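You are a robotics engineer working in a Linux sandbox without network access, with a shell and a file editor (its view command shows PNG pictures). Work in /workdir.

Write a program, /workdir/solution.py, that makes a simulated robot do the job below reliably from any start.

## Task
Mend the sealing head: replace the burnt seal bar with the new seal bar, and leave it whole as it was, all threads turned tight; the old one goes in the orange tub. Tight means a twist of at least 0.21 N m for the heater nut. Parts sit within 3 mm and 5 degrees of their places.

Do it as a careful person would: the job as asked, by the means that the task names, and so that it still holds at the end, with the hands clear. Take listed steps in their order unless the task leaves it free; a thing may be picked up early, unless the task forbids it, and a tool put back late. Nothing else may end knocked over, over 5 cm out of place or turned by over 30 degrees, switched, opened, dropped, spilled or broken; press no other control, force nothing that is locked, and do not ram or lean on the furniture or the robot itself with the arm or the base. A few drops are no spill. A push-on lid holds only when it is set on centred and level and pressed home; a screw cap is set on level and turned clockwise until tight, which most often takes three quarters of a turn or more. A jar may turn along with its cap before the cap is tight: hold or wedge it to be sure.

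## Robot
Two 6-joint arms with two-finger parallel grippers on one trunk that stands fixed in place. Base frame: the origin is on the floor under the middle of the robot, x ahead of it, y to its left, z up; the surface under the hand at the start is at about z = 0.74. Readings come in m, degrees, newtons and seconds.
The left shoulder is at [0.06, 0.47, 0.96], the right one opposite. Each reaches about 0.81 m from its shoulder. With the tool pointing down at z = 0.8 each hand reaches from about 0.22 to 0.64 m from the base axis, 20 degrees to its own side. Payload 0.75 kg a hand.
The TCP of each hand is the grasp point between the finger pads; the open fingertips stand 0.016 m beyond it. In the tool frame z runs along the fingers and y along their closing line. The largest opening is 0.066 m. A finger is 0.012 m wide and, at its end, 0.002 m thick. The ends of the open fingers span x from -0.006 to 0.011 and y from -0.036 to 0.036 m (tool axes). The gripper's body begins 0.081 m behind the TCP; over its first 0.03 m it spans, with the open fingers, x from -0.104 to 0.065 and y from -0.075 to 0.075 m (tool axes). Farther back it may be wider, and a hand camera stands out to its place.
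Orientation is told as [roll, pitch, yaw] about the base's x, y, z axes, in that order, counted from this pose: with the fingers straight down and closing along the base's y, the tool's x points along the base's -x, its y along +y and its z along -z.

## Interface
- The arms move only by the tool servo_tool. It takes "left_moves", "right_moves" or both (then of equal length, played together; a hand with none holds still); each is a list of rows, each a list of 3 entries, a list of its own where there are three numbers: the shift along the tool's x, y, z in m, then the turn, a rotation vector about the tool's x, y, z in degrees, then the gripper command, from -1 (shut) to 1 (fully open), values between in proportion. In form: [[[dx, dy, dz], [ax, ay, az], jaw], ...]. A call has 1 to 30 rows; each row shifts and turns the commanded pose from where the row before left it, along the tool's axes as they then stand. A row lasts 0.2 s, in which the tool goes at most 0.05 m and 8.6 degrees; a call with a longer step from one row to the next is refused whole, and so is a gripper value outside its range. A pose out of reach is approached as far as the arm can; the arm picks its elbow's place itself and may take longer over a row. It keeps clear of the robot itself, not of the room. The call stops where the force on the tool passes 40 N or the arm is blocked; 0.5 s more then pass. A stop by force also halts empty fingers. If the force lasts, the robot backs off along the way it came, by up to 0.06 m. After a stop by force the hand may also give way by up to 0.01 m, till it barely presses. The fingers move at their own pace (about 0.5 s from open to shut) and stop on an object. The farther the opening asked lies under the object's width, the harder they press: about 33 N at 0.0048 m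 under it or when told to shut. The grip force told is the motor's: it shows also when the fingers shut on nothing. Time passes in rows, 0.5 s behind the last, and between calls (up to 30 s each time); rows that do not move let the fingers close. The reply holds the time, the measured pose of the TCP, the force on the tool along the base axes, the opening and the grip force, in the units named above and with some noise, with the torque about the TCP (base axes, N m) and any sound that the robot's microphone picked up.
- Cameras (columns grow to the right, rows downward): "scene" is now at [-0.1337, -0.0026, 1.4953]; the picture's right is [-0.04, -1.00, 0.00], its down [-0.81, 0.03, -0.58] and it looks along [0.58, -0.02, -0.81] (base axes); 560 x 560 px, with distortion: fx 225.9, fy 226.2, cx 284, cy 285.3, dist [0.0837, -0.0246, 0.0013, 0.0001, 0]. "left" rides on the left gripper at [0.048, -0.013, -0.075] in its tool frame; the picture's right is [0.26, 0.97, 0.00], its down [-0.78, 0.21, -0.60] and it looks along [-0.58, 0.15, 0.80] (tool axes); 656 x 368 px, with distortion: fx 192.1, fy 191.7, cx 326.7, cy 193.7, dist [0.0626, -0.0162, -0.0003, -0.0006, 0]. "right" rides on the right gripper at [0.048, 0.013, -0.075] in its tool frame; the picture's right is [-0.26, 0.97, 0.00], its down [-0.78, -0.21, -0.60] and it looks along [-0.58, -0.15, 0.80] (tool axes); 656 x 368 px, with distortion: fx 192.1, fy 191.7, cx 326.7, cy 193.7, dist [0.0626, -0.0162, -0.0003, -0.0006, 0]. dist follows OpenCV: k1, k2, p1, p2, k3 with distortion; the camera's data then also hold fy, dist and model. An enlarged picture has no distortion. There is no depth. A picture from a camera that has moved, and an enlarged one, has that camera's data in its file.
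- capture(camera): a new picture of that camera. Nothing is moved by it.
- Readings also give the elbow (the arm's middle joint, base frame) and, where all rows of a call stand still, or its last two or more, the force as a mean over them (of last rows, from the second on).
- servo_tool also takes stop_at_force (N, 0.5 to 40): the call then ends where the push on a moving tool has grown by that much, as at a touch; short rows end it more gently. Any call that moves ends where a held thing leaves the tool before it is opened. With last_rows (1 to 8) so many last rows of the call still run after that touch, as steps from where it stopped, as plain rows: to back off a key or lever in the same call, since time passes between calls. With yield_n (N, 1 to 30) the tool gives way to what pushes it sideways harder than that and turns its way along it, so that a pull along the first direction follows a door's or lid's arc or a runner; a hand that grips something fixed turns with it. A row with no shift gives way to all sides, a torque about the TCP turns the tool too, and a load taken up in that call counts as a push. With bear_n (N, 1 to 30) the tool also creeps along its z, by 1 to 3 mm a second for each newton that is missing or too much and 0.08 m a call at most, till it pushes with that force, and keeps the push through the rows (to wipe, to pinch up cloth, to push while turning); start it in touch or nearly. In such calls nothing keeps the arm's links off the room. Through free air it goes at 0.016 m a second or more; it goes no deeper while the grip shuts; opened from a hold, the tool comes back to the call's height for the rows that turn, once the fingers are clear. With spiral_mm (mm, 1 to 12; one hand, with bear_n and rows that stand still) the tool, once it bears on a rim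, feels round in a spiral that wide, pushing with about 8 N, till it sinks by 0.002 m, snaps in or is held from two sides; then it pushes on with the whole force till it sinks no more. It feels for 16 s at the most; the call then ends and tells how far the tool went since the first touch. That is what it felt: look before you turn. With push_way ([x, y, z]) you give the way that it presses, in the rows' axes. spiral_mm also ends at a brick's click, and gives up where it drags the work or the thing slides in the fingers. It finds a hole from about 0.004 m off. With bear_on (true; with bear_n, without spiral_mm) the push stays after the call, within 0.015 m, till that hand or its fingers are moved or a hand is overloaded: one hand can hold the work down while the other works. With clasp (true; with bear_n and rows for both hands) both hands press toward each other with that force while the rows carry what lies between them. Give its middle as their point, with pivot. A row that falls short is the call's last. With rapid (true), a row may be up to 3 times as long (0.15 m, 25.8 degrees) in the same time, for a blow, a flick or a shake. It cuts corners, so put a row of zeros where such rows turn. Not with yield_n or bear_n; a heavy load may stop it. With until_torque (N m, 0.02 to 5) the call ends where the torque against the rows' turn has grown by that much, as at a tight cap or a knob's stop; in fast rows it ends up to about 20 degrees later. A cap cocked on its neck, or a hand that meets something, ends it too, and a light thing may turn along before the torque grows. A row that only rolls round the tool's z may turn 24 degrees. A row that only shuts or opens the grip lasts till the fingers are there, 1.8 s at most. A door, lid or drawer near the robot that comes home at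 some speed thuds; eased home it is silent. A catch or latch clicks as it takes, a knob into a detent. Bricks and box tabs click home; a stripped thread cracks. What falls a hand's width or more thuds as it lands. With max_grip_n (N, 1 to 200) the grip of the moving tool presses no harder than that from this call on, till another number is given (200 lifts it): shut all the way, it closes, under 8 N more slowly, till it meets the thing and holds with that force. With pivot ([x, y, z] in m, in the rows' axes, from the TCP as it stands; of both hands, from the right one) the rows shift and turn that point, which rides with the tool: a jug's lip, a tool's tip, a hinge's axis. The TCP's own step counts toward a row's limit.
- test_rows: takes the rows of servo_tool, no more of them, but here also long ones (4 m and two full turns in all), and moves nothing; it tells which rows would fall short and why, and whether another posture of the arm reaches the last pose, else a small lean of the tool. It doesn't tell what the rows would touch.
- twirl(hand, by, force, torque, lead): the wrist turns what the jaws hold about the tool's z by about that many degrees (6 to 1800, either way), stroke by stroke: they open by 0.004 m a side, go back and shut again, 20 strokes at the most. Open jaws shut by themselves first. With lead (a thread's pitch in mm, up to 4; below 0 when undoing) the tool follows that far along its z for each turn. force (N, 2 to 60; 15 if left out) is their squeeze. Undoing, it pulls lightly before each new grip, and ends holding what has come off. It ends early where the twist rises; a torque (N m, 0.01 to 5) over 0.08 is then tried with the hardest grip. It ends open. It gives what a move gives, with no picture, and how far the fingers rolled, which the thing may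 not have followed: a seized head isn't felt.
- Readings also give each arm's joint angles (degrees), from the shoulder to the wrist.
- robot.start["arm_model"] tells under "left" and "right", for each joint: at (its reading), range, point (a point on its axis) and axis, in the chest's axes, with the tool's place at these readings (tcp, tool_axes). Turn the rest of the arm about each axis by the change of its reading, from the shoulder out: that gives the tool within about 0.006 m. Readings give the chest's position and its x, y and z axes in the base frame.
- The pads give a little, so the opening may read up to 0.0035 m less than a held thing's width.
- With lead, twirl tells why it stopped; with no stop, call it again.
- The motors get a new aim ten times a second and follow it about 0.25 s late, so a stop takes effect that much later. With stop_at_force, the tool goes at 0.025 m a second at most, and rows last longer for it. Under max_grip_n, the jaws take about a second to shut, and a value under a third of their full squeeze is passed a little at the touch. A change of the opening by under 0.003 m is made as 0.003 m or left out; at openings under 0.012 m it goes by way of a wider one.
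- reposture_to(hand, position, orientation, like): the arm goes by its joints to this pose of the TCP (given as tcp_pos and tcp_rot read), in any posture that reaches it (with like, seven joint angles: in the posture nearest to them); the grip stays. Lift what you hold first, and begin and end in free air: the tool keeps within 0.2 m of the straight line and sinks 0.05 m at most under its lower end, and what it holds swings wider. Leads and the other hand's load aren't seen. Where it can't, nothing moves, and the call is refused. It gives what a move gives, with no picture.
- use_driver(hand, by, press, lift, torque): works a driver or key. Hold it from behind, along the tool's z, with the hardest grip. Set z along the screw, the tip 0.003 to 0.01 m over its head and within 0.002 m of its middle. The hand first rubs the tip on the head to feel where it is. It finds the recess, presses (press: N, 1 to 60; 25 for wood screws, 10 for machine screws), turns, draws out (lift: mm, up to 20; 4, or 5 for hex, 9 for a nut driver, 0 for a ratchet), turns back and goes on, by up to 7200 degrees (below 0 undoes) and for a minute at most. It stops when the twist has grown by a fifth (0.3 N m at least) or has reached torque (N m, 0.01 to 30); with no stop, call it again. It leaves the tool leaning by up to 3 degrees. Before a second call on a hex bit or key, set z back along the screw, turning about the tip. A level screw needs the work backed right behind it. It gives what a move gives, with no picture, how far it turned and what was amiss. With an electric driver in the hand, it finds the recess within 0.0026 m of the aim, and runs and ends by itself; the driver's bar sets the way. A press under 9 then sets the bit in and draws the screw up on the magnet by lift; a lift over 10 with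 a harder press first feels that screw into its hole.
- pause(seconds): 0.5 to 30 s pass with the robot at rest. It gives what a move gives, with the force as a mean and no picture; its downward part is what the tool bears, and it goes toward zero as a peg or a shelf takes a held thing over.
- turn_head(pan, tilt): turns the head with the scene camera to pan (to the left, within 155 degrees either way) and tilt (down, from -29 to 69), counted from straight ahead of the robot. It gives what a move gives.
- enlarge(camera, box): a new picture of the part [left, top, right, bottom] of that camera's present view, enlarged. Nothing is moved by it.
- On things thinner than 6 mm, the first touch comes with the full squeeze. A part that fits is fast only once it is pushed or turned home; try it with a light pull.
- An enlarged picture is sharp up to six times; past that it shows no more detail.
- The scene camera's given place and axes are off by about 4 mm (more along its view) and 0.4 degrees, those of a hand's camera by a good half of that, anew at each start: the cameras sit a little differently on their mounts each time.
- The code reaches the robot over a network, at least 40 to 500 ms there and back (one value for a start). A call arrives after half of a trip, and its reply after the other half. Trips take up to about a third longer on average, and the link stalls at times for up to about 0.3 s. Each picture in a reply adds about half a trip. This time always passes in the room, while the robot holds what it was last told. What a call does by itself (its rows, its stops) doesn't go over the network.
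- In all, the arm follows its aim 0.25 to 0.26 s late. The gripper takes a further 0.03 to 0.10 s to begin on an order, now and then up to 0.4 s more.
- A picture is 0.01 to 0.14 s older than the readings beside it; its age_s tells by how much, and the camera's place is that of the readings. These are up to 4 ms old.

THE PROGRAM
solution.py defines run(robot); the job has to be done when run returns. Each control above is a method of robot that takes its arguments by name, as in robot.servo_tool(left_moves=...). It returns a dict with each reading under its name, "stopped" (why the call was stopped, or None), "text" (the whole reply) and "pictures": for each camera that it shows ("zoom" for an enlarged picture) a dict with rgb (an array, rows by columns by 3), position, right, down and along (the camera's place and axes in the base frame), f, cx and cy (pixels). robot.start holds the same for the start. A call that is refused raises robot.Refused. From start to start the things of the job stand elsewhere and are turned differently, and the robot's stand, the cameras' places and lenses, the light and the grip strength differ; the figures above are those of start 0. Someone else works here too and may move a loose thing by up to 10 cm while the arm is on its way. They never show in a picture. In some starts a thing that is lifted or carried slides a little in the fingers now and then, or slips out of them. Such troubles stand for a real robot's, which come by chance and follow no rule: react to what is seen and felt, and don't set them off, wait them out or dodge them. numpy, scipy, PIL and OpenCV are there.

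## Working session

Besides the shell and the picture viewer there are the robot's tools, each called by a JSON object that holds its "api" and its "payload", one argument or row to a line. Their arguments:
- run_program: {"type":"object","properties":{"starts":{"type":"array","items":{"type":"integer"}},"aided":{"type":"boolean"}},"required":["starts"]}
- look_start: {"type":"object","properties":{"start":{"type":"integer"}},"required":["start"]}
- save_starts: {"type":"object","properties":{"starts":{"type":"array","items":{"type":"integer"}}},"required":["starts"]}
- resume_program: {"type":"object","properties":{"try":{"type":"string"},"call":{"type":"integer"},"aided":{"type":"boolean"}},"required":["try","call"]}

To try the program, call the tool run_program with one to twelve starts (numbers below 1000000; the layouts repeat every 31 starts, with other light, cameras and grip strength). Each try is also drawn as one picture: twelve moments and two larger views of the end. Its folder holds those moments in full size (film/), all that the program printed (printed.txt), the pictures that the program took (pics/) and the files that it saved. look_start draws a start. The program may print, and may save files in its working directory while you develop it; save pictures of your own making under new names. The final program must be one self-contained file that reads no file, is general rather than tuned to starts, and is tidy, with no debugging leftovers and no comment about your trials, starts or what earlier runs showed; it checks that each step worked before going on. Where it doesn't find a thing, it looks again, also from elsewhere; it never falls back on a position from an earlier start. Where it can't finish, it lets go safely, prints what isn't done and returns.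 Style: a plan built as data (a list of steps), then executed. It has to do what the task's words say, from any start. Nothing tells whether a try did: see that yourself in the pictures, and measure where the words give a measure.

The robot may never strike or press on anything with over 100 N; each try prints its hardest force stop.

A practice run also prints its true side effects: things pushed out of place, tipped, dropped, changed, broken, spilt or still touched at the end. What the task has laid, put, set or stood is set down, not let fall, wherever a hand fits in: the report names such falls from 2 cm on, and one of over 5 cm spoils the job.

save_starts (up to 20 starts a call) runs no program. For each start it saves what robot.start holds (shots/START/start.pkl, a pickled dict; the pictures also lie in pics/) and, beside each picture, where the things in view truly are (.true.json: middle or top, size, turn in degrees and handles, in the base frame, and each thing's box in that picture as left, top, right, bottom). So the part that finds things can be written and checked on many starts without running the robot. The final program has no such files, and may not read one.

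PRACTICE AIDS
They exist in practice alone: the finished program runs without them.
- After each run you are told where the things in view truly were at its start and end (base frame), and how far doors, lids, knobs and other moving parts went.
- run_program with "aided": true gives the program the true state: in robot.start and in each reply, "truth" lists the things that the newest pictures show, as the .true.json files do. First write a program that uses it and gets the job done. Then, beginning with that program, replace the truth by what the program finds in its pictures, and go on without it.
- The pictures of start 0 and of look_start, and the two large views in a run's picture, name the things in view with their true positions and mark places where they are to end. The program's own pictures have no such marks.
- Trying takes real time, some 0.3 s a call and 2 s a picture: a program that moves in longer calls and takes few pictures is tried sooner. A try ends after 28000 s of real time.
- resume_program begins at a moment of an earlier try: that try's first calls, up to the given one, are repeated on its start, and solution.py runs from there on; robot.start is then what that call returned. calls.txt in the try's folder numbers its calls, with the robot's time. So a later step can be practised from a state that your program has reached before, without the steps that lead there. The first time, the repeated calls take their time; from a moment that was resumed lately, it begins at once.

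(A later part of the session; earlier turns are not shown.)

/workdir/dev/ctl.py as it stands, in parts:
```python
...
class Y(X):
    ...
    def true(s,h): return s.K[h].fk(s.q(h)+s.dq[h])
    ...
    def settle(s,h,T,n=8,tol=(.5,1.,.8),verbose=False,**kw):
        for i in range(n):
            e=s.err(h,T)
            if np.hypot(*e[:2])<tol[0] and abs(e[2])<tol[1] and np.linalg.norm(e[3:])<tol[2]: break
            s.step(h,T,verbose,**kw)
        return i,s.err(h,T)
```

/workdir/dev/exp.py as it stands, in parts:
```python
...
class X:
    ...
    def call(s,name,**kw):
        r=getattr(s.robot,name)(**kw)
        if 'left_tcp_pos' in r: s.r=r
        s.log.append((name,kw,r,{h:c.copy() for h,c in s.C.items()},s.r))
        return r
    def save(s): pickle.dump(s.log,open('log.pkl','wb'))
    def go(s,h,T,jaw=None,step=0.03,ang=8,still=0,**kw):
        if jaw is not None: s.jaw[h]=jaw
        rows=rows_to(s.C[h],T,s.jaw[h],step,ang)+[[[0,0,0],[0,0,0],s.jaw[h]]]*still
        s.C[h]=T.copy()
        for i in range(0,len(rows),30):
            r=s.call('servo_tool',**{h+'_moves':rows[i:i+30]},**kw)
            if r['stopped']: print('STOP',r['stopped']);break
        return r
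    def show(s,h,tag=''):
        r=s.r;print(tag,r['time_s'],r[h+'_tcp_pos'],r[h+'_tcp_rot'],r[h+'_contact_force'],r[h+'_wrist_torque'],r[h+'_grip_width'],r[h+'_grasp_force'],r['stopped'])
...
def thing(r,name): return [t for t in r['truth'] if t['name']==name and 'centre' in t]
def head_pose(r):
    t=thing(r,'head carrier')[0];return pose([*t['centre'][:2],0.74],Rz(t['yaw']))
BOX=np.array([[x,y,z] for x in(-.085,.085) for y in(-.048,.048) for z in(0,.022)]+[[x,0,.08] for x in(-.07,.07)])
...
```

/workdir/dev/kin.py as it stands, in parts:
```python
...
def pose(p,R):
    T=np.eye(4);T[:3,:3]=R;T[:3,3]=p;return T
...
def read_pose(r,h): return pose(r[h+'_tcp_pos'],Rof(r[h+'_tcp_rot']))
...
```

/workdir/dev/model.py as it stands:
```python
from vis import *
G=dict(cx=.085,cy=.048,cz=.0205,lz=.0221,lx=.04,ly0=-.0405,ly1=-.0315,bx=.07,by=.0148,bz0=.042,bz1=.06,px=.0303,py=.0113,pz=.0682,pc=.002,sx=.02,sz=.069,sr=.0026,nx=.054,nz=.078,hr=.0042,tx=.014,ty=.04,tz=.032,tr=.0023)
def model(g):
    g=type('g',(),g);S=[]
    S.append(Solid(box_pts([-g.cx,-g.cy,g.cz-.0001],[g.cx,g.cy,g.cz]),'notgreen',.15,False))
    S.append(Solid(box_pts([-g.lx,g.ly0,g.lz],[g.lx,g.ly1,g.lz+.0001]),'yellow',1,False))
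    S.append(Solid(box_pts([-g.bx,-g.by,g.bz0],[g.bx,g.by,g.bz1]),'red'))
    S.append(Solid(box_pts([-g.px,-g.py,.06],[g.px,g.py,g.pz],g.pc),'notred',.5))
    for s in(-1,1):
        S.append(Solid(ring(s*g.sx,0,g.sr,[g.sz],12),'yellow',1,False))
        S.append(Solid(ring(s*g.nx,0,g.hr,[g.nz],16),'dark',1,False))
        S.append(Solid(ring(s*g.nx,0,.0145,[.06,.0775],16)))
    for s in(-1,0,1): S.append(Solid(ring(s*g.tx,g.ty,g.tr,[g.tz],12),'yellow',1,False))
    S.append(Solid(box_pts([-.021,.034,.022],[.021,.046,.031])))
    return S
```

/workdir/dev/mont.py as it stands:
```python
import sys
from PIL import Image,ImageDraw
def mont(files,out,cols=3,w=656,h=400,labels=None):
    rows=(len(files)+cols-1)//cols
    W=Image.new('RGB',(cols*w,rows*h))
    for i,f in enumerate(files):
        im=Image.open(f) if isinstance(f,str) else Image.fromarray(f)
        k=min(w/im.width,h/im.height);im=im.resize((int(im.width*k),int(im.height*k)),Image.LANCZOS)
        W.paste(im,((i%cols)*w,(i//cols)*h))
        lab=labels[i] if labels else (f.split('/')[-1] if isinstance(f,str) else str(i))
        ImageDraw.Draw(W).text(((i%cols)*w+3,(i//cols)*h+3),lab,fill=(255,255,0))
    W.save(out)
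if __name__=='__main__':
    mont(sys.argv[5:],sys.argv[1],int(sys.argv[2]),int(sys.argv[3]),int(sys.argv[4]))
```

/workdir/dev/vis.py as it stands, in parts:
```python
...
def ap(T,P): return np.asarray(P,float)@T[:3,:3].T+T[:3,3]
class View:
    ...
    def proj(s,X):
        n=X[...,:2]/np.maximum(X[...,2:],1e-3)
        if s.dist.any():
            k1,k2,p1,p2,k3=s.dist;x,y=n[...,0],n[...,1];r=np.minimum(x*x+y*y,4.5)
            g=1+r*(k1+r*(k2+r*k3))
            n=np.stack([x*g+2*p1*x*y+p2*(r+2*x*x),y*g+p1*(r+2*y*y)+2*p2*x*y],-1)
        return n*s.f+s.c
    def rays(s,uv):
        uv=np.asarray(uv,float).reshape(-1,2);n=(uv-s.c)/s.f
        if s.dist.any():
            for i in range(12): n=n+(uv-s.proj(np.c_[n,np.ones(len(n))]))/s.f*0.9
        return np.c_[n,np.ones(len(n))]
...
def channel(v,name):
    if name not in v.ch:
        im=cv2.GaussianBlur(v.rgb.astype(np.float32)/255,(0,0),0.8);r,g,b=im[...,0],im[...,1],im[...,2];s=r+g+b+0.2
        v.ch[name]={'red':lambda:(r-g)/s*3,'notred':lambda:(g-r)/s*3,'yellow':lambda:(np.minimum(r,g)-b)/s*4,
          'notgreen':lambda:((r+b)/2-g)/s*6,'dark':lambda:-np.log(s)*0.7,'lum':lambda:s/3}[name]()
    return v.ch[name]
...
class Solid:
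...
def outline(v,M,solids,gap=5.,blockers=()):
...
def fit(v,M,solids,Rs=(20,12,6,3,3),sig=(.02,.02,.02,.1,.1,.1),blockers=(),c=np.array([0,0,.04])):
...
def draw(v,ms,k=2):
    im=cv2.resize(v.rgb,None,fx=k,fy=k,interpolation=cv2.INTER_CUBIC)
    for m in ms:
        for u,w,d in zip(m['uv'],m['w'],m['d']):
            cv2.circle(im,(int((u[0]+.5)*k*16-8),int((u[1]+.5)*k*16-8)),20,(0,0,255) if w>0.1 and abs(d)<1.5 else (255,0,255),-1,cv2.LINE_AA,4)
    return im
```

```bash
cd /workdir; cat > dev/job.py <<'E'
from ctl import *
import model as MD
from scipy.optimize import least_squares
G=pickle.load(open('/workdir/dev/G.pkl','rb'))
def fingers(w,chan=None):
    S=[]
    for s in(-1,1):
        V=np.array([[x,y,.016] for x in(-.0021,.0077) for y in(-.00015,.00195)]+[[x,y,-.02] for x in(-.0155,.0143) for y in(.0036,.019)])
        if chan is None: V=np.vstack([V,[[x,y,-.06] for x in(-.03,.025) for y in(.0036,.035)]])
        S.append(Solid((V+[0,w/2,0])*[1,s,1],chan,1,chan is None,lambda P:P[:,2]>-.016))
    return S
def moved(S,T): return [Solid(ap(T,s.V)) for s in S]
def coarse(v,M,solids,blockers,R,n=3,rolls=(0,-3,3)):
    st=max(1.5,R/25);g=np.arange(-R,R+.01,st);DU,DV=np.meshgrid(g,g);best=[];grads={}
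    cen=ap(M,np.mean([s.V.mean(0) for s in solids],0))
    for roll in rolls:
        Mr=pose([0,0,0],rm(cen/np.linalg.norm(cen)*np.radians(roll)))@M;sc=np.zeros(DU.shape,np.float32)
        for m in outline(v,Mr,solids,8.,blockers):
            s=solids[m['k']]
            if s.chan not in grads:
                C=cv2.GaussianBlur(channel(v,s.chan),(0,0),st);grads[s.chan]=np.dstack([cv2.Sobel(C,cv2.CV_32F,1,0),cv2.Sobel(C,cv2.CV_32F,0,1)])*(st*2.5/8)
            A=cv2.remap(grads[s.chan],(m['uv'][:,:1]+DU.ravel()).astype(np.float32),(m['uv'][:,1:]+DV.ravel()).astype(np.float32),cv2.INTER_LINEAR)
            sc+=s.w*np.clip(-(A*m['n'][:,None]).sum(2),-.1,.3).sum(0).reshape(DU.shape)
        pk=np.argwhere(sc>=cv2.dilate(sc,np.ones((5,5))))
        best+=[(sc[i,j],roll,DU[i,j],DV[i,j],Mr) for i,j in pk]
    best.sort(key=lambda b:-b[0]);out=[]
    for s,roll,du,dv,Mr in best[:n]:
        a=cen/np.linalg.norm(cen);b=v.rays(v.proj(cen)+[du,dv])[0];b/=np.linalg.norm(b)
        out.append(pose([0,0,0],rm(np.cross(a,b)))@Mr)
    return out
class J(Y):
    def __init__(s,robot,start=None):
        super().__init__(robot,start)
        s.Xc={h:inv(read_pose(s.st,h))@View(s.st['pictures'][h]).T for h in s.K}
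        s.off={h:np.zeros(3) for h in s.K};s.seen={h:False for h in s.K}
    def __getstate__(s): d=dict(s.__dict__);d['robot']=None;d['log']=[];return d
    def cam(s,h): return s.true(h)@pose(s.off[h],np.eye(3))@s.Xc[h]
    def zoom(s,h,P,pad=15):
        v=View(s.st['pictures'][h]);uv=v.proj(ap(inv(s.cam(h)),P))
        lo=np.clip(uv.min(0)-pad,0,[v.w-20,v.h-20]);hi=np.clip(uv.max(0)+pad,lo+20,[v.w,v.h])
        z=View(s.call('enlarge',camera=h,box=[int(lo[0]),int(lo[1]),int(hi[0]),int(hi[1])])['pictures']['zoom'])
        z.X=pose(s.off[h],np.eye(3))@inv(read_pose(s.r,h))@z.T
        return z
    def calib(s,h):
        v=View(s.call('enlarge',camera=h,box=[218,110,436,232])['pictures']['zoom']);X=inv(read_pose(s.r,h))@v.T
        S=fingers(s.r[h+'_grip_width'],'dark');M=inv(X)
        M,sc,ms=fit(v,M,S,(30,20,12,6,3,3),(.004,.004,.004,1e-4,1e-4,1e-4),c=np.zeros(3))
        s.off[h]=(inv(M)@inv(X))[:3,3];print('calib',h,sc,s.off[h]*1000);cv2.imwrite(f'c{len(s.log)}.png',draw(v,ms)[...,::-1])
    def look(s,h,H,solids,P=BOX,R=None,tag=''):
        v=s.zoom(h,ap(H,P),15 if s.seen[h] else 30);T=s.true(h);M=inv(T@v.X)@H
        B=moved(fingers(s.r[h+'_grip_width']),inv(H)@T)
        R=R or v.f[0]*(.04 if s.seen[h] else .14)
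        M,sc,ms=max((fit(v,m,solids,(12,6,3,3),blockers=B) for m in coarse(v,M,solids,B,R)),key=lambda a:a[1])
        cv2.imwrite(f'v{len(s.log)}.png',draw(v,ms)[...,::-1])
        q=s.q(h);d0=s.dq[h];TH=v.X@M
        sq=np.radians(.5 if s.seen[h] else 2.5);sh=np.array([.004,.004,.02])*(3 if s.seen[h] else 1)
        def f(x):
            A=s.K[h].fk(q+x[:6])@TH;Hn=pose(H[:3,3]+[*x[6:8],0],rm([0,0,x[8]])@H[:3,:3])
            return np.r_[(A[:3,3]-Hn[:3,3])/3e-4,rv(A[:3,:3]@Hn[:3,:3].T)/.004,(x[:6]-d0)/sq,x[6:]/sh]
        x=least_squares(f,np.r_[d0,0,0,0]).x;s.dq[h]=x[:6];s.seen[h]=True
        print('look',tag,len(s.log),round(sc,2),'dq',np.degrees(x[:6]),'dH',x[6:8]*1000,np.degrees(x[8:]))
        return pose(H[:3,3]+[*x[6:8],0],rm([0,0,x[8]])@H[:3,:3])
    def goto(s,h,T,**kw):
        K=s.K[h];q=s.q(h);q1=K.ik(T,q+s.dq[h])-s.dq[h];e=q1-q;lag=K.ik(s.C[h],q)-q;L=s.L[h]
        want=np.where(abs(e)<.002,lag,np.where(e>0,L[0],L[1]))
        return s.go(h,K.fk(q1+want),**kw)
    def sync(s,h): s.C[h]=read_pose(s.r,h)
def down(p,yaw): return pose(p,Rof([0,0,yaw]))
E
cat > solution.py <<'E'
import sys;sys.path.insert(0,'/workdir/dev')
from job import *
def run(robot):
    x=J(robot);H=head_pose(robot.start);c=H[:3,3];h='left'
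    try:
        x.go('right',pose([0.30,-0.40,1.0],Rof([0,0,0])))
        x.go(h,down([.36,.2,.95],0));x.calib(h)
        S=MD.model(G)
        n=ap(H,[-.054,0,0]);print(n)
        x.goto(h,down(c+[0,0,.16],-45));H=x.look(h,H,S)
        n=ap(H,[-.054,0,0])
        x.goto(h,down(n+[0,0,.115],-45),jaw=.35);H=x.look(h,H,S);n=ap(H,[-.054,0,0])
        print(x.settle(h,down(n+[0,0,.1],-45)));H=x.look(h,H,S);n=ap(H,[-.054,0,0])
        print(x.settle(h,down(n+[0,0,.083],-45),tol=(.7,1,1)));H=x.look(h,H,S)
        x.show(h)
        pickle.dump((x,H),open('/workdir/dev/st1.pkl','wb'));print('calls',len(x.log))
        for k in range(3):
            r=x.call('twirl',hand=h,by=-720,lead=-1.);print(r['text'].split('left_tcp_pos')[0],r['stopped']);x.show(h);print(x.true(h)[:3,3])
            x.zoom(h,ap(H,BOX));print(thing(x.log[-1][2],'heater nut'))
        print(r['text'])
    finally: x.save()
E
```

```text
(no output)
```

{"api": "run_program", "payload": {
  "starts": [0],
  "aided": true
}}

```text
start 0: the program ran to its end; ended at 69 s after 24 calls; force stops 0; side effects: w sealer nut0 is still touched; picture: runs/008_start0/film.png
truly, at the start (base frame, m): head carrier middle [0.444, 0.085, 0.778], turned -135.0 degrees; new seal bar middle [0.374, 0.334, 0.758], turned -7.0 degrees; heater block middle [0.444, 0.085, 0.795], turned -135.0 degrees; heater nut middle [0.482, 0.123, 0.809], turned -135.0 degrees; heater nut middle [0.405, 0.047, 0.809], turned -135.0 degrees; burnt seal bar middle [0.444, 0.085, 0.772], turned -135.0 degrees; orange tub top [0.469, -0.193, 0.743], turned -61.0 degrees; orange tub middle [0.469, -0.193, 0.757], turned -61.0 degrees; repair kit board middle [0.397, 0.381, 0.744], turned -83.0 degrees; leaflet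 middle [0.72, 0.081, 0.873], turned -84.0 degrees
truly, at the end (base frame, m): head carrier middle [0.444, 0.085, 0.778], turned -135.0 degrees; new seal bar middle [0.374, 0.334, 0.758], turned -7.0 degrees; heater block middle [0.444, 0.085, 0.795], turned -135.0 degrees; heater nut middle [0.482, 0.123, 0.809], turned -54.0 degrees; heater nut middle [0.405, 0.047, 0.809], turned -135.0 degrees; burnt seal bar middle [0.444, 0.085, 0.772], turned -135.0 degrees; orange tub top [0.469, -0.193, 0.743], turned -61.0 degrees; leaflet middle [0.72, 0.081, 0.873], turned -84.0 degrees; repair kit board middle [0.397, 0.381, 0.744], turned -83.0 degrees; orange tub middle [0.469, -0.193, 0.757], turned -61.0 degrees; air filter middle [0.71, 0.46, 0.747], turned 96.0 degrees
18 0.64 dq [-1.07 -0.69  0.93  3.23 -1.12 -0.11] dH [ 0.24 -0.07] [0.01]
 22.1 [0.4852, 0.1199, 0.8244] [3.0, 0.9, -47.1] [-0.3, -0.8, -2.4] [-0.05, 0.01, -0.02] 0.0449 0.1 None
calls 18
time_s: 62.0
 the grip shut on nothing
 62.0 [0.4772, 0.1136, 0.8329] [-2.3, -1.0, 88.6] [-1.1, 0.6, 0.9] [-0.13, -0.1, 0.0] 0.0 23.3 the grip shut on nothing
[0.48 0.11 0.83]
[{'name': 'heater nut', 'centre': [0.482, 0.123, 0.809], 'size': [0.029, 0.029, 0.018], 'yaw': -54.0, 'tilt': 0, 'foot_top_z': [0.8, 0.818]}, {'name': 'heater nut', 'centre': [0.405, 0.047, 0.809], 'size': [0.029, 0.029, 0.018], 'yaw': -135.0, 'tilt': 0, 'foot_top_z': [0.8, 0.818]}]
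time_s: 65.2
 the jaws are shut, and hold nothing
 65.2 [0.4772, 0.1137, 0.8329] [-2.3, -1.0, 88.6] [-0.7, 0.4, 0.8] [-0.07, -0.04, 0.05] 0.0 23.2 the jaws are shut, and hold nothing
[0.48 0.11 0.83]
[{'name': 'heater nut', 'centre': [0.482, 0.123, 0.809], 'size': [0.029, 0.029, 0.018], 'yaw': -54.0, 'tilt': 0, 'foot_top_z': [0.8, 0.818]}, {'name': 'heater nut', 'centre': [0.405, 0.047, 0.809], 'size': [0.029, 0.029, 0.018], 'yaw': -135.0, 'tilt': 0, 'foot_top_z': [0.8, 0.818]}]
time_s: 68.3
 the jaws are shut, and hold nothing
 68.3 [0.4773, 0.1138, 0.8329] [-2.3, -1.0, 88.6] [-1.2, -0.2, 0.7] [-0.06, -0.05, 0.04] 0.0 23.3 the jaws are shut, and hold nothing
[0.48 0.11 0.83]
[{'name': 'heater nut', 'centre': [0.482, 0.123, 0.809], 'size': [0.029, 0.029, 0.018], 'yaw': -54.0, 'tilt': 0, 'foot_top_z': [0.8, 0.818]}, {'name': 'heater nut', 'centre': [0.405, 0.047, 0.809], 'size': [0.029, 0.029, 0.018], 'yaw': -135.0, 'tilt': 0, 'foot_top_z': [0.8, 0.818]}]
time_s: 68.3
left_tcp_pos: [0.4773, 0.1138, 0.8329]
left_tcp_rot: [-2.3, -1.0, 88.6]
left_contact_force: [-1.2, -0.2, 0.7]
left_mean force: [-1.18, 0.18, 0.9]
left_wrist_torque: [-0.06, -0.05, 0.04]
left_grip_width: 0.0
left_grasp_force: 23.3
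left_joint angles: [41.3, 46.5, 0.0, 61.1, -2.3, 71.3, 130.6]
left_elbow: [0.2541, 0.299, 1.1231]
right_tcp_pos: [0.3, -0.3993, 0.9982]
right_tcp_rot: [0.5, 0.5, -0.3]
right_contact_force: [-0.2, -0.1, -0.3]
right_mean force: [-0.22, -0.24, 0.09]
right_wrist_torque: [0.0, -0.01, 0.0]
right_grip_width: 0.066
right_grasp_force: 0.1
right_joint angles: [15.9, -19.0, 0.0, 121.5, 0.6, 77.9, 16.0]
right_elbow: [0.02, -0.4811, 1.2631]
chest position: [-0.0, -0.0001, 0.9602]
chest axes: [[1.0, 0.0, 0.0], [0.0, 1.0, 0.0], [0.0, 0.0, 1.0]]
head pan, tilt: [-2.1, 54.5]
fingers rolled: 0.0
strokes: 0
stopped: the jaws are shut, and hold nothing
```

```bash
cd /workdir; R=runs/008_start0; head -12 $R/printed.txt; ls $R $R/pics; python3 - <<'E'
import pickle
L=pickle.load(open('/workdir/runs/008_start0/log.pkl','rb'))
print(L[18][2]['text'][-700:])
E
python3 dev/mont.py dev/a.png 2 800 455 $R/c*.png $R/v*.png $(ls $R/pics/*zoom.png | tail -1)
```

```text
calib left 0.7527440190315247 [ 2.83  1.89 -1.95]
[0.48 0.12 0.74]
look  5 0.77 dq [-1.08 -0.73  0.96  3.56 -0.99 -0.11] dH [ 1.4  -1.79] [-0.02]
look  7 0.7 dq [-1.08 -0.71  0.93  3.35 -1.08 -0.11] dH [ 0.71 -0.3 ] [-0.15]
(1, array([-0.43, -0.12,  0.57, -0.15, -0.26, -0.07]))
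look  9 0.67 dq [-1.07 -0.71  0.93  3.31 -1.09 -0.11] dH [0.16 0.1 ] [0.06]
(7, array([ 0.68, -2.18,  3.29, -0.26, -0.17, -0.21]))
look  18 0.64 dq [-1.07 -0.69  0.93  3.23 -1.12 -0.11] dH [ 0.24 -0.07] [0.01]
 22.1 [0.4852, 0.1199, 0.8244] [3.0, 0.9, -47.1] [-0.3, -0.8, -2.4] [-0.05, 0.01, -0.02] 0.0449 0.1 None
calls 18
time_s: 62.0
 the grip shut on nothing
runs/008_start0:
c3.png
calls.txt
film
film.png
log.pkl
pics
printed.txt
solution.py
v18.png
v5.png
v7.png
v9.png

runs/008_start0/pics:
000_left.json
000_left.png
000_right.json
000_right.png
000_scene.json
000_scene.png
003_zoom.json
003_zoom.png
006_zoom.json
006_zoom.png
008_zoom.json
008_zoom.png
010_zoom.json
010_zoom.png
021_zoom.json
021_zoom.png
024_zoom.json
024_zoom.png
026_zoom.json
026_zoom.png
029_zoom.json
029_zoom.png
: [-0.13, -0.1, 0.0]
left_grip_width: 0.0
left_grasp_force: 23.3
left_joint angles: [41.3, 46.5, 0.0, 61.1, -2.3, 71.3, 130.6]
left_elbow: [0.2541, 0.299, 1.1231]
right_tcp_pos: [0.3001, -0.3993, 0.9982]
right_tcp_rot: [0.5, 0.5, -0.3]
right_contact_force: [-0.4, 0.9, 0.6]
right_mean force: [-0.29, -0.23, -0.08]
right_wrist_torque: [0.0, -0.07, 0.02]
right_grip_width: 0.066
right_grasp_force: 0.0
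right_joint angles: [15.9, -19.0, 0.0, 121.5, 0.6, 77.9, 16.0]
right_elbow: [0.02, -0.4811, 1.2631]
chest position: [-0.0, -0.0001, 0.9602]
chest axes: [[1.0, 0.0, 0.0], [0.0, 1.0, 0.0], [0.0, 0.0, 1.0]]
head pan, tilt: [-2.1, 54.5]
fingers rolled: -135.0
strokes: 3
stopped: the grip shut on nothing
```

View /workdir/dev/a.png

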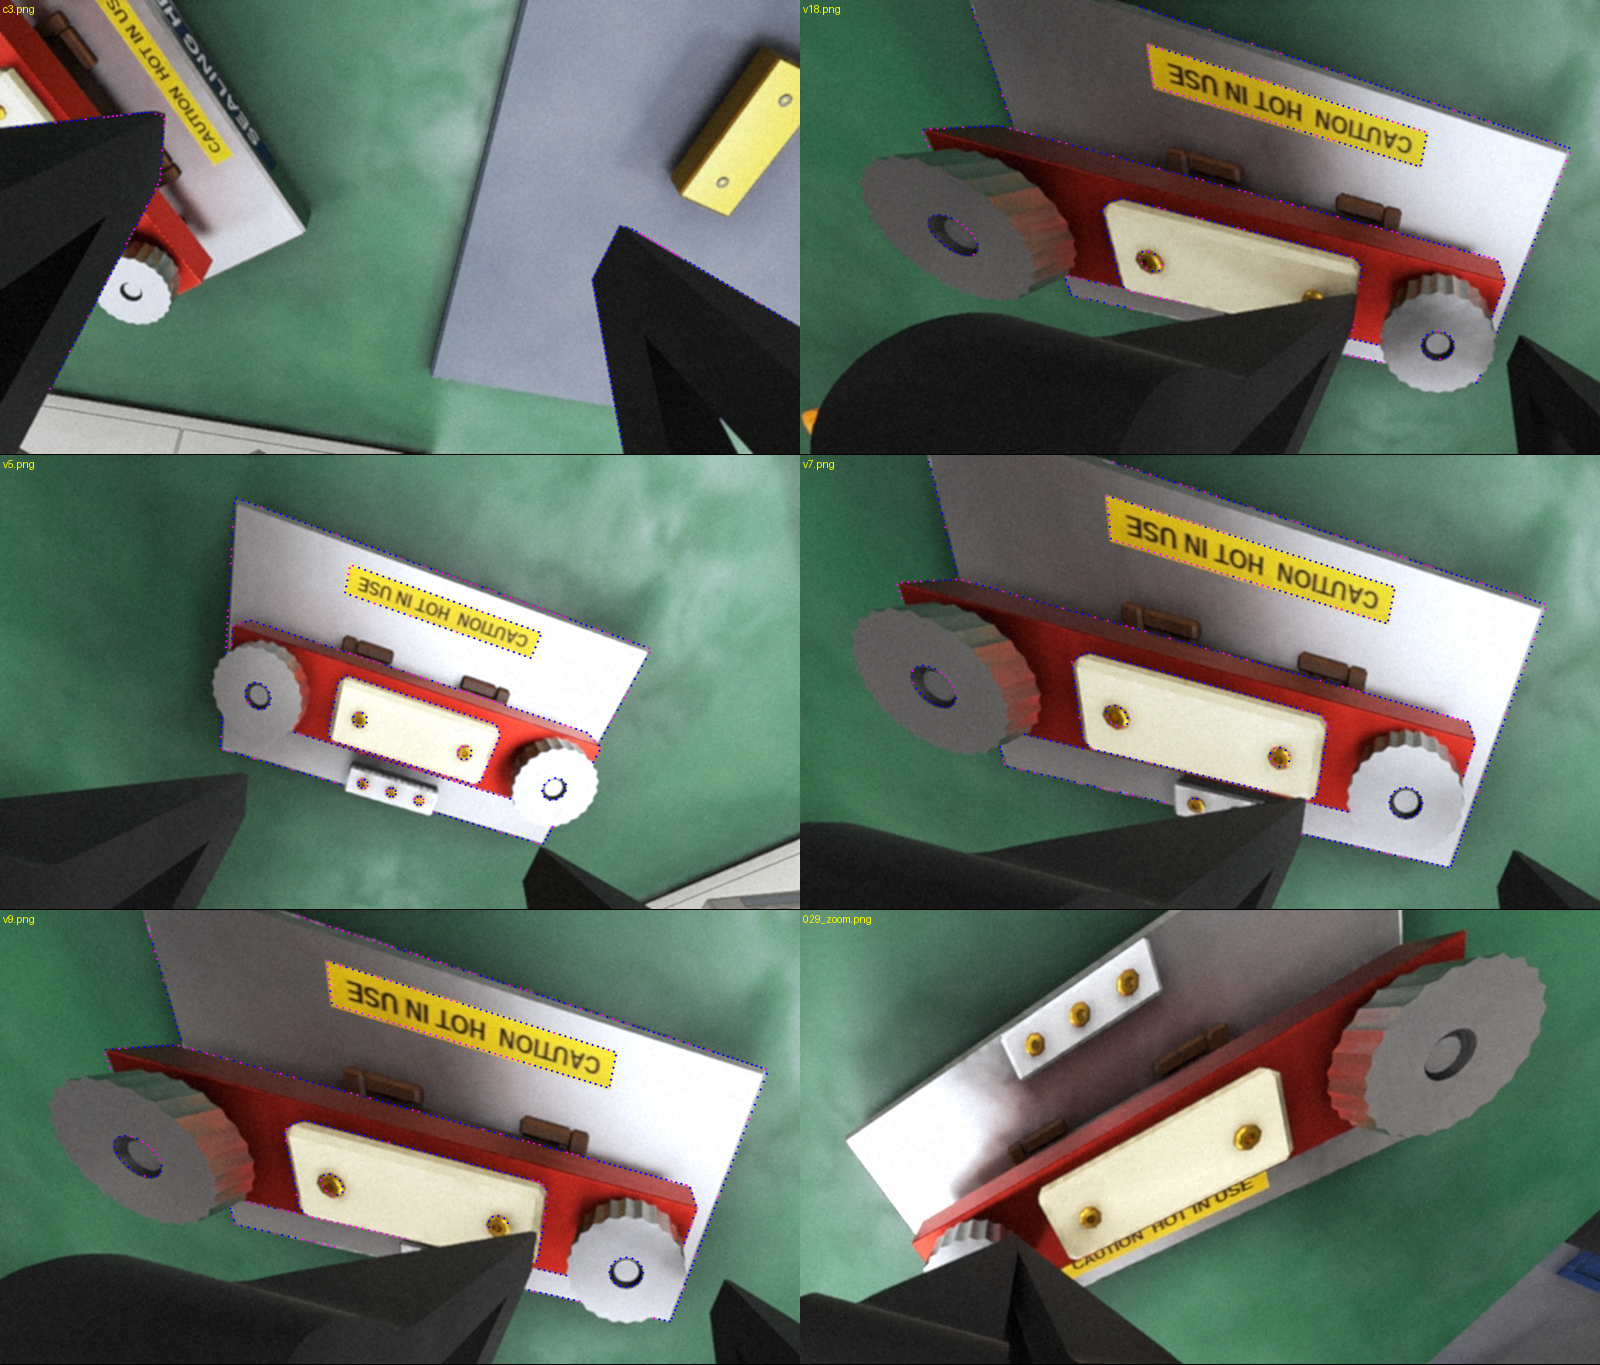

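```bash
cd /workdir; cat >> dev/job.py <<'E'
def roll(x,h,deg,jaw=None,dz=0.,per=24,**kw):
    if jaw is not None: x.jaw[h]=jaw
    n=max(1,int(np.ceil(abs(deg)/per)));x.C[h]=x.C[h]@pose([0,0,dz],Rz(deg))
    return x.call('servo_tool',**{h+'_moves':[[[0,0,dz/n],[0,0,deg/n],x.jaw[h]]]*n},**kw)
def jaw(w): return float(np.clip(w/.033-1,-1,1))
def brief(x,h,tag=''):
    r=x.r;print(tag,r['time_s'],'p',x.true(h)[:3,3]*1000,'q6',r[h+'_joint angles'][6],'F',r[h+'_contact_force'],'T',r[h+'_wrist_torque'],r[h+'_grip_width'],r[h+'_grasp_force'],r['stopped'] or '',r.get('sound',''))
def nuts(x,h,H):
    x.zoom(h,ap(H,BOX));r=x.log[-1][2];print('   ',[(t['name'][:9],t['centre'],t['yaw'],t['tilt']) for t in thing(r,'heater nut')+thing(r,'head carrier')])
E
cat > solution.py <<'E'
import sys;sys.path.insert(0,'/workdir/dev')
from job import *
def run(robot):
    x=J(robot);H=head_pose(robot.start);c=H[:3,3];h='left'
    try:
        x.go('right',pose([0.30,-0.40,1.0],Rof([0,0,0])))
        x.go(h,down([.33,.42,.95],0));x.calib(h)
        S=MD.model(G)
        x.goto(h,down(c+[0,0,.16],-45));H=x.look(h,H,S)
        n=ap(H,[-.054,0,0])
        x.goto(h,down(n+[0,0,.11],-45),jaw=jaw(.037));H=x.look(h,H,S);n=ap(H,[-.054,0,0])
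        roll(x,h,140);H=x.look(h,H,S);n=ap(H,[-.054,0,0])
        x.goto(h,down(n+[0,0,.1],-185))
        print(x.settle(h,down(n+[0,0,.083],-185),tol=(.7,1,1),verbose=True));H=x.look(h,H,S)
        brief(x,h);print(ap(H,[-.054,0,0]))
        pickle.dump((x,H),open('/workdir/dev/st1.pkl','wb'));print('calls',len(x.log))
        for k in range(4):
            roll(x,h,0,-1);brief(x,h,'shut')
            for d in([5,5,10,20,60,100,100] if k==0 else [300]):
                roll(x,h,-d);brief(x,h,d)
            nuts(x,h,H)
            roll(x,h,0,jaw(.037));brief(x,h,'open');roll(x,h,300);brief(x,h,'back')
    finally: x.save()
E
```

```text
(no output)
```

{"api": "run_program", "payload": {
  "starts": [0],
  "aided": true
}}

```text
start 0: the program ran to its end; ended at 72 s after 41 calls; force stops 0; side effects: none; picture: runs/009_start0/film.png
truly, at the start (base frame, m): head carrier middle [0.444, 0.085, 0.778], turned -135.0 degrees; new seal bar middle [0.374, 0.334, 0.758], turned -7.0 degrees; heater block middle [0.444, 0.085, 0.795], turned -135.0 degrees; heater nut middle [0.482, 0.123, 0.809], turned -135.0 degrees; heater nut middle [0.405, 0.047, 0.809], turned -135.0 degrees; burnt seal bar middle [0.444, 0.085, 0.772], turned -135.0 degrees; orange tub top [0.469, -0.193, 0.743], turned -61.0 degrees; orange tub middle [0.469, -0.193, 0.757], turned -61.0 degrees; repair kit board middle [0.397, 0.381, 0.744], turned -83.0 degrees; leaflet middle [0.72, 0.081, 0.873], turned -84.0 degrees
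truly, at the end (base frame, m): head carrier middle [0.444, 0.085, 0.778], turned -135.0 degrees; new seal bar middle [0.374, 0.334, 0.758], turned -7.0 degrees; heater block middle [0.444, 0.085, 0.795], turned -135.0 degrees; heater nut middle [0.482, 0.123, 0.813], turned -18.0 degrees; heater nut middle [0.405, 0.047, 0.809], turned -135.0 degrees; burnt seal bar middle [0.444, 0.085, 0.772], turned -135.0 degrees; orange tub top [0.469, -0.193, 0.743], turned -61.0 degrees; leaflet middle [0.72, 0.081, 0.873], turned -84.0 degrees; repair kit board middle [0.397, 0.381, 0.744], turned -83.0 degrees; orange tub middle [0.469, -0.193, 0.757], turned -61.0 degrees; air filter middle [0.71, 0.46, 0.747], turned 96.0 degrees
0.0284 32.8  
10 27.6 p [483.86 123.1  822.94] q6 -127.2 F [-7.9, 6.6, 0.2] T [-0.18, -0.18, -0.21] 0.0284 33.2  
20 28.7 p [483.87 122.5  822.85] q6 -106.8 F [-3.4, 2.6, 2.3] T [-0.15, -0.08, -0.05] 0.0284 33.0  
60 30.3 p [485.08 122.12 823.35] q6 -46.9 F [-5.5, 5.0, 0.1] T [-0.02, -0.05, -0.04] 0.0284 33.1  
100 32.2 p [486.18 123.61 823.45] q6 53.1 F [-2.1, 3.0, 4.3] T [-0.19, -0.28, -0.1] 0.0284 33.2  
100 34.1 p [484.86 124.17 823.24] q6 153.3 F [-6.7, 6.3, 6.2] T [-0.17, -0.22, -0.08] 0.0284 32.6  
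    [('heater nu', [0.482, 0.123, 0.81], 164.0, 0), ('heater nu', [0.405, 0.047, 0.809], -135.0, 0), ('head carr', [0.444, 0.085, 0.778], -135.0, 0)]
open 36.1 p [485.9  123.32 822.37] q6 153.7 F [2.3, -2.3, 0.9] T [0.2, 0.08, 0.0] 0.0373 0.2  
back 39.9 p [484.28 123.39 821.87] q6 -146.0 F [-3.0, 3.0, 0.8] T [-0.01, 0.06, 0.03] 0.0373 0.1  
shut 41.3 p [484.17 123.28 821.85] q6 -145.9 F [1.0, -0.2, 3.8] T [0.0, 0.21, -0.01] 0.0284 32.7  
300 44.9 p [485.06 123.89 822.33] q6 153.3 F [-0.6, 2.1, 10.0] T [-0.12, -0.1, -0.07] 0.0284 32.7  
    [('heater nu', [0.482, 0.123, 0.811], 104.0, 0), ('heater nu', [0.405, 0.047, 0.809], -135.0, 0), ('head carr', [0.444, 0.085, 0.778], -135.0, 0)]
open 47.0 p [484.37 123.72 819.75] q6 153.9 F [3.7, -2.6, 1.7] T [0.13, 0.15, -0.02] 0.0373 0.1  
back 50.6 p [484.98 123.01 821.25] q6 -145.7 F [-1.6, 1.0, 0.7] T [0.05, 0.05, 0.01] 0.0373 0.2  
shut 52.0 p [484.98 123.2  821.25] q6 -145.9 F [-8.3, 8.2, 0.7] T [-0.28, -0.22, -0.03] 0.0281 33.4  
300 55.5 p [484.97 123.21 821.84] q6 153.2 F [-5.1, 5.7, 1.4] T [-0.09, -0.28, 0.0] 0.0281 32.7  
    [('heater nu', [0.482, 0.123, 0.812], 43.0, 0), ('heater nu', [0.405, 0.047, 0.809], -135.0, 0), ('head carr', [0.444, 0.085, 0.778], -135.0, 0)]
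open 57.6 p [484.36 123.   822.03] q6 154.0 F [-8.2, 7.5, 0.2] T [-0.12, -0.16, -0.04] 0.0373 0.0  
back 61.2 p [484.19 122.29 821.97] q6 -145.4 F [-4.7, 3.2, 1.2] T [0.01, -0.11, 0.0] 0.0373 0.1  
shut 62.5 p [484.58 122.98 821.76] q6 -145.8 F [-4.7, 5.4, 0.8] T [-0.13, -0.19, -0.03] 0.0284 32.4  
300 66.2 p [485.08 123.6  822.46] q6 153.4 F [-0.3, 1.6, 3.8] T [0.21, 0.05, -0.09] 0.0284 32.6  
    [('heater nu', [0.482, 0.123, 0.813], -18.0, 0), ('heater nu', [0.405, 0.047, 0.809], -135.0, 0), ('head carr', [0.444, 0.085, 0.778], -135.0, 0)]
open 68.2 p [484.47 123.28 822.64] q6 154.1 F [-6.8, 6.7, 0.8] T [-0.07, -0.16, -0.02] 0.0373 0.2  
back 71.9 p [483.97 122.68 822.15] q6 -145.6 F [-5.3, 5.3, 0.7] T [-0.04, -0.01, 0.01] 0.0373 0.0
```

```bash
cd /workdir; cat runs/009_start0/printed.txt; head -30 runs/009_start0/calls.txt | cut -c1-100
```

```text
calib left 0.9125000238418579 [ 2.71  0.54 -0.92]
look  5 0.78 dq [-1.18 -0.79  0.89  3.47 -0.82 -0.16] dH [ 1.25 -1.71] [-0.]
look  7 0.68 dq [-1.19 -0.78  0.83  3.32 -0.96 -0.16] dH [ 0.93 -0.83] [-0.11]
look  9 0.64 dq [-1.17 -0.68  0.81  3.06 -1.11 -0.16] dH [-0.64  1.37] [0.15]
   e [ 0.    1.49  1.23  0.   -2.39  0.17] moved [ 0.03  1.2   1.88  0.07 -2.92  0.15] lag [-0.06  0.83 -0.14  0.1   0.09  0.26] err [-0.94  0.18 -0.52 -0.17 -0.06 -0.02]
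   e [ 0.    0.   -0.11 -0.14 -0.08  0.07] moved [-0.06  0.58 -0.48 -0.23  0.29  0.  ] lag [ 0.    0.25  0.22 -0.07 -0.48  0.32] err [-0.05  1.17 -3.66  0.25  0.1  -0.03]
   e [ 0.    0.   -0.73  0.26  0.85  0.  ] moved [-0.01 -0.04 -0.74  0.26  1.13  0.15] lag [ 0.01  0.29 -0.02  0.16 -0.12  0.17] err [-0.56  0.6   0.46  0.27  0.52  0.21]
   e [ 0.    0.    0.09  0.   -0.38 -0.22] moved [-0.08  0.02 -0.05  0.3  -0.08 -0.67] lag [ 0.09  0.27  0.25 -0.14 -0.42  0.21] err [-0.32  0.09  0.51 -0.02  0.61 -0.29]
(4, array([-0.32,  0.09,  0.51, -0.02,  0.61, -0.29]))
look  15 0.78 dq [-1.18 -0.67  0.83  2.97 -1.07 -0.16] dH [-0.33  0.56] [-0.18]
 22.0 p [483.38 122.58 823.38] q6 -146.0 F [-0.5, 0.1, 1.6] T [0.19, 0.1, 0.03] 0.037 0.0  
[0.48 0.12 0.74]
calls 15
shut 24.2 p [483.66 123.48 822.95] q6 -146.0 F [-0.7, 0.9, 5.6] T [0.02, 0.17, 0.0] 0.0284 33.3  
5 25.3 p [483.75 123.4  822.83] q6 -142.8 F [-0.9, 2.2, 2.8] T [0.1, 0.12, -0.35] 0.0284 32.9  
5 26.5 p [483.85 123.3  822.82] q6 -137.5 F [-8.5, 7.8, 1.3] T [0.02, -0.06, -0.37] 0.0284 32.8  
10 27.6 p [483.86 123.1  822.94] q6 -127.2 F [-7.9, 6.6, 0.2] T [-0.18, -0.18, -0.21] 0.0284 33.2  
20 28.7 p [483.87 122.5  822.85] q6 -106.8 F [-3.4, 2.6, 2.3] T [-0.15, -0.08, -0.05] 0.0284 33.0  
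60 30.3 p [485.08 122.12 823.35] q6 -46.9 F [-5.5, 5.0, 0.1] T [-0.02, -0.05, -0.04] 0.0284 33.1  
100 32.2 p [486.18 123.61 823.45] q6 53.1 F [-2.1, 3.0, 4.3] T [-0.19, -0.28, -0.1] 0.0284 33.2  
100 34.1 p [484.86 124.17 823.24] q6 153.3 F [-6.7, 6.3, 6.2] T [-0.17, -0.22, -0.08] 0.0284 32.6  
    [('heater nu', [0.482, 0.123, 0.81], 164.0, 0), ('heater nu', [0.405, 0.047, 0.809], -135.0, 0), ('head carr', [0.444, 0.085, 0.778], -135.0, 0)]
open 36.1 p [485.9  123.32 822.37] q6 153.7 F [2.3, -2.3, 0.9] T [0.2, 0.08, 0.0] 0.0373 0.2  
back 39.9 p [484.28 123.39 821.87] q6 -146.0 F [-3.0, 3.0, 0.8] T [-0.01, 0.06, 0.03] 0.0373 0.1  
shut 41.3 p [484.17 123.28 821.85] q6 -145.9 F [1.0, -0.2, 3.8] T [0.0, 0.21, -0.01] 0.0284 32.7  
300 44.9 p [485.06 123.89 822.33] q6 153.3 F [-0.6, 2.1, 10.0] T [-0.12, -0.1, -0.07] 0.0284 32.7  
    [('heater nu', [0.482, 0.123, 0.811], 104.0, 0), ('heater nu', [0.405, 0.047, 0.809], -135.0, 0), ('head carr', [0.444, 0.085, 0.778], -135.0, 0)]
open 47.0 p [484.37 123.72 819.75] q6 153.9 F [3.7, -2.6, 1.7] T [0.13, 0.15, -0.02] 0.0373 0.1  
back 50.6 p [484.98 123.01 821.25] q6 -145.7 F [-1.6, 1.0, 0.7] T [0.05, 0.05, 0.01] 0.0373 0.2  
shut 52.0 p [484.98 123.2  821.25] q6 -145.9 F [-8.3, 8.2, 0.7] T [-0.28, -0.22, -0.03] 0.0281 33.4  
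300 55.5 p [484.97 123.21 821.84] q6 153.2 F [-5.1, 5.7, 1.4] T [-0.09, -0.28, 0.0] 0.0281 32.7  
    [('heater nu', [0.482, 0.123, 0.812], 43.0, 0), ('heater nu', [0.405, 0.047, 0.809], -135.0, 0), ('head carr', [0.444, 0.085, 0.778], -135.0, 0)]
open 57.6 p [484.36 123.   822.03] q6 154.0 F [-8.2, 7.5, 0.2] T [-0.12, -0.16, -0.04] 0.0373 0.0  
back 61.2 p [484.19 122.29 821.97] q6 -145.4 F [-4.7, 3.2, 1.2] T [0.01, -0.11, 0.0] 0.0373 0.1  
shut 62.5 p [484.58 122.98 821.76] q6 -145.8 F [-4.7, 5.4, 0.8] T [-0.13, -0.19, -0.03] 0.0284 32.4  
300 66.2 p [485.08 123.6  822.46] q6 153.4 F [-0.3, 1.6, 3.8] T [0.21, 0.05, -0.09] 0.0284 32.6  
    [('heater nu', [0.482, 0.123, 0.813], -18.0, 0), ('heater nu', [0.405, 0.047, 0.809], -135.0, 0), ('head carr', [0.444, 0.085, 0.778], -135.0, 0)]
open 68.2 p [484.47 123.28 822.64] q6 154.1 F [-6.8, 6.7, 0.8] T [-0.07, -0.16, -0.02] 0.0373 0.2  
back 71.9 p [483.97 122.68 822.15] q6 -145.6 F [-5.3, 5.3, 0.7] T [-0.04, -0.01, 0.01] 0.0373 0.0  
1 2.9 s servo_tool
2 5.5 s servo_tool
3 6.0 s enlarge
4 9.7 s servo_tool
5 10.2 s enlarge
6 12.2 s servo_tool
7 12.6 s enlarge
8 15.1 s servo_tool
9 15.5 s enlarge
10 17.1 s servo_tool
11 18.2 s servo_tool
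12 19.6 s servo_tool
13 20.8 s servo_tool
14 22.0 s servo_tool
15 22.4 s enlarge
16 24.2 s servo_tool
17 25.3 s servo_tool
18 26.5 s servo_tool
19 27.6 s servo_tool
20 28.7 s servo_tool
21 30.3 s servo_tool
22 32.2 s servo_tool
23 34.1 s servo_tool
24 34.5 s enlarge
25 36.1 s servo_tool
26 39.9 s servo_tool
27 41.3 s servo_tool
28 44.9 s servo_tool
29 45.3 s enlarge
30 47.0 s servo_tool
```

```bash
cd /workdir; cat >> dev/job.py <<'E'
class Replay:
    """feeds the first n logged replies, then the real robot"""
    def __init__(s,robot,run,n):
        import glob
        d=glob.glob(f'/workdir/runs/{run}*')[0];s.robot=robot;s.L=pickle.load(open(d+'/log.pkl','rb'))[:n];s.i=0;s.Refused=robot.Refused
        s.start=pickle.load(open(d+'/start.pkl','rb')) if os.path.exists(d+'/start.pkl') else pickle.load(open('/workdir/shots/'+d.split('start')[-1]+'/start.pkl','rb'))
        s.out=sys.stdout;sys.stdout=open(os.devnull,'w')
    def __getattr__(s,name):
        def f(**kw):
            if s.i<len(s.L):
                e=s.L[s.i];s.i+=1
                if s.i==len(s.L): sys.stdout=s.out
                assert e[0]==name,(s.i,e[0],name);return e[2]
            return getattr(s.robot,name)(**kw)
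        return f
def _save(s):
    pickle.dump(s.log,open('log.pkl','wb'));pickle.dump(s.st,open('start.pkl','wb'))
J.save=_save
E
python3 - <<'E'
s=open('/workdir/solution.py').read()
s=s.replace("    x=J(robot)","    robot=Replay(robot,'009',41)\n    x=J(robot)")
s=s.replace("    finally:","""        for k in range(12):
            roll(x,h,0,-1);roll(x,h,-300,dz=-.001);brief(x,h,k);nuts(x,h,H)
            z0=x.true(h)[2,3];C0=x.C[h].copy()
            x.go(h,C0@pose([0,0,-.028],np.eye(3)),step=.007);brief(x,h,'pull')
            if x.true(h)[2,3]-z0>.005: break
            x.go(h,C0,step=.01);brief(x,h,'rel')
            roll(x,h,0,jaw(.037));roll(x,h,300);brief(x,h,'back')
        nuts(x,h,H)
    finally:""")
open('/workdir/solution.py','w').write(s)
E
```

```text
(no output)
```

{"api": "resume_program", "payload": {
  "try": "009_start0",
  "call": 41,
  "aided": true
}}

```text
start 0: the program crashed; ended at 72 s after 0 calls; force stops 0; side effects: none; picture: runs/010_start0/film.png
truly, at the start (base frame, m): head carrier middle [0.444, 0.085, 0.778], turned -135.0 degrees; new seal bar middle [0.374, 0.334, 0.758], turned -7.0 degrees; heater block middle [0.444, 0.085, 0.795], turned -135.0 degrees; heater nut middle [0.482, 0.123, 0.809], turned -135.0 degrees; heater nut middle [0.405, 0.047, 0.809], turned -135.0 degrees; burnt seal bar middle [0.444, 0.085, 0.772], turned -135.0 degrees; orange tub top [0.469, -0.193, 0.743], turned -61.0 degrees; orange tub middle [0.469, -0.193, 0.757], turned -61.0 degrees; repair kit board middle [0.397, 0.381, 0.744], turned -83.0 degrees; leaflet middle [0.72, 0.081, 0.873], turned -84.0 degrees
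truly, at the end (base frame, m): head carrier middle [0.444, 0.085, 0.778], turned -135.0 degrees; new seal bar middle [0.374, 0.334, 0.758], turned -7.0 degrees; heater block middle [0.444, 0.085, 0.795], turned -135.0 degrees; heater nut middle [0.482, 0.123, 0.813], turned -18.0 degrees; heater nut middle [0.405, 0.047, 0.809], turned -135.0 degrees; burnt seal bar middle [0.444, 0.085, 0.772], turned -135.0 degrees; orange tub top [0.469, -0.193, 0.743], turned -61.0 degrees; leaflet middle [0.72, 0.081, 0.873], turned -84.0 degrees; repair kit board middle [0.397, 0.381, 0.744], turned -83.0 degrees; orange tub middle [0.469, -0.193, 0.757], turned -61.0 degrees; air filter middle [0.71, 0.46, 0.747], turned 96.0 degrees
Traceback (most recent call last):
  File "solution.py", line 5, in run
    x=J(robot);H=head_pose(robot.start);c=H[:3,3];h='left'
                 ~~~~~~~~~^^^^^^^^^^^^^
  File "/workdir/dev/exp.py", line 37, in head_pose
    t=thing(r,'head carrier')[0];return pose([*t['centre'][:2],0.74],Rz(t['yaw']))
      ~~~~~^^^^^^^^^^^^^^^^^^
  File "/workdir/dev/exp.py", line 35, in thing
    def thing(r,name): return [t for t in r['truth'] if t['name']==name and 'centre' in t]
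                                          ~^^^^^^^^^
KeyError: 'truth'
```

```bash
cd /workdir; ls shots/0 shots/0/pics; head -c 600 shots/0/pics/000_scene.true.json; python3 - <<'E'
s=open('/workdir/dev/job.py').read()
s=s.replace("        s.out=sys.stdout;","""        if 'truth' not in s.start:
            import json;t=json.load(open('/workdir/shots/'+d.split('start')[-1]+'/pics/000_scene.true.json'));s.start['truth']=t if isinstance(t,list) else t['things']
        s.out=sys.stdout;""")
open('/workdir/dev/job.py','w').write(s)
E
```

```text
shots/0:
pics
start.pkl

shots/0/pics:
000_left.json
000_left.png
000_left.true.json
000_right.json
000_right.png
000_right.true.json
000_scene.json
000_scene.png
000_scene.true.json
{"time_s": 0.0, "things": [{"name": "head carrier", "centre": [0.444, 0.085, 0.778], "size": [0.17, 0.096, 0.076], "yaw": -135.0, "tilt": 0, "foot_top_z": [0.74, 0.816], "box": [234, 257, 279, 295]}, {"name": "new seal bar", "centre": [0.374, 0.334, 0.758], "size": [0.06, 0.024, 0.02], "yaw": -7.0, "tilt": 0, "foot_top_z": [0.748, 0.768], "box": [185, 282, 198, 298]}, {"name": "heater block", "centre": [0.444, 0.085, 0.795], "size": [0.14, 0.03, 0.026], "yaw": -135.0, "tilt": 0, "foot_top_z": [0.782, 0.808], "box": [242, 260, 271, 282]}, {"name": "heater nut", "centre": [0.482, 0.123, 0.809], 
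```

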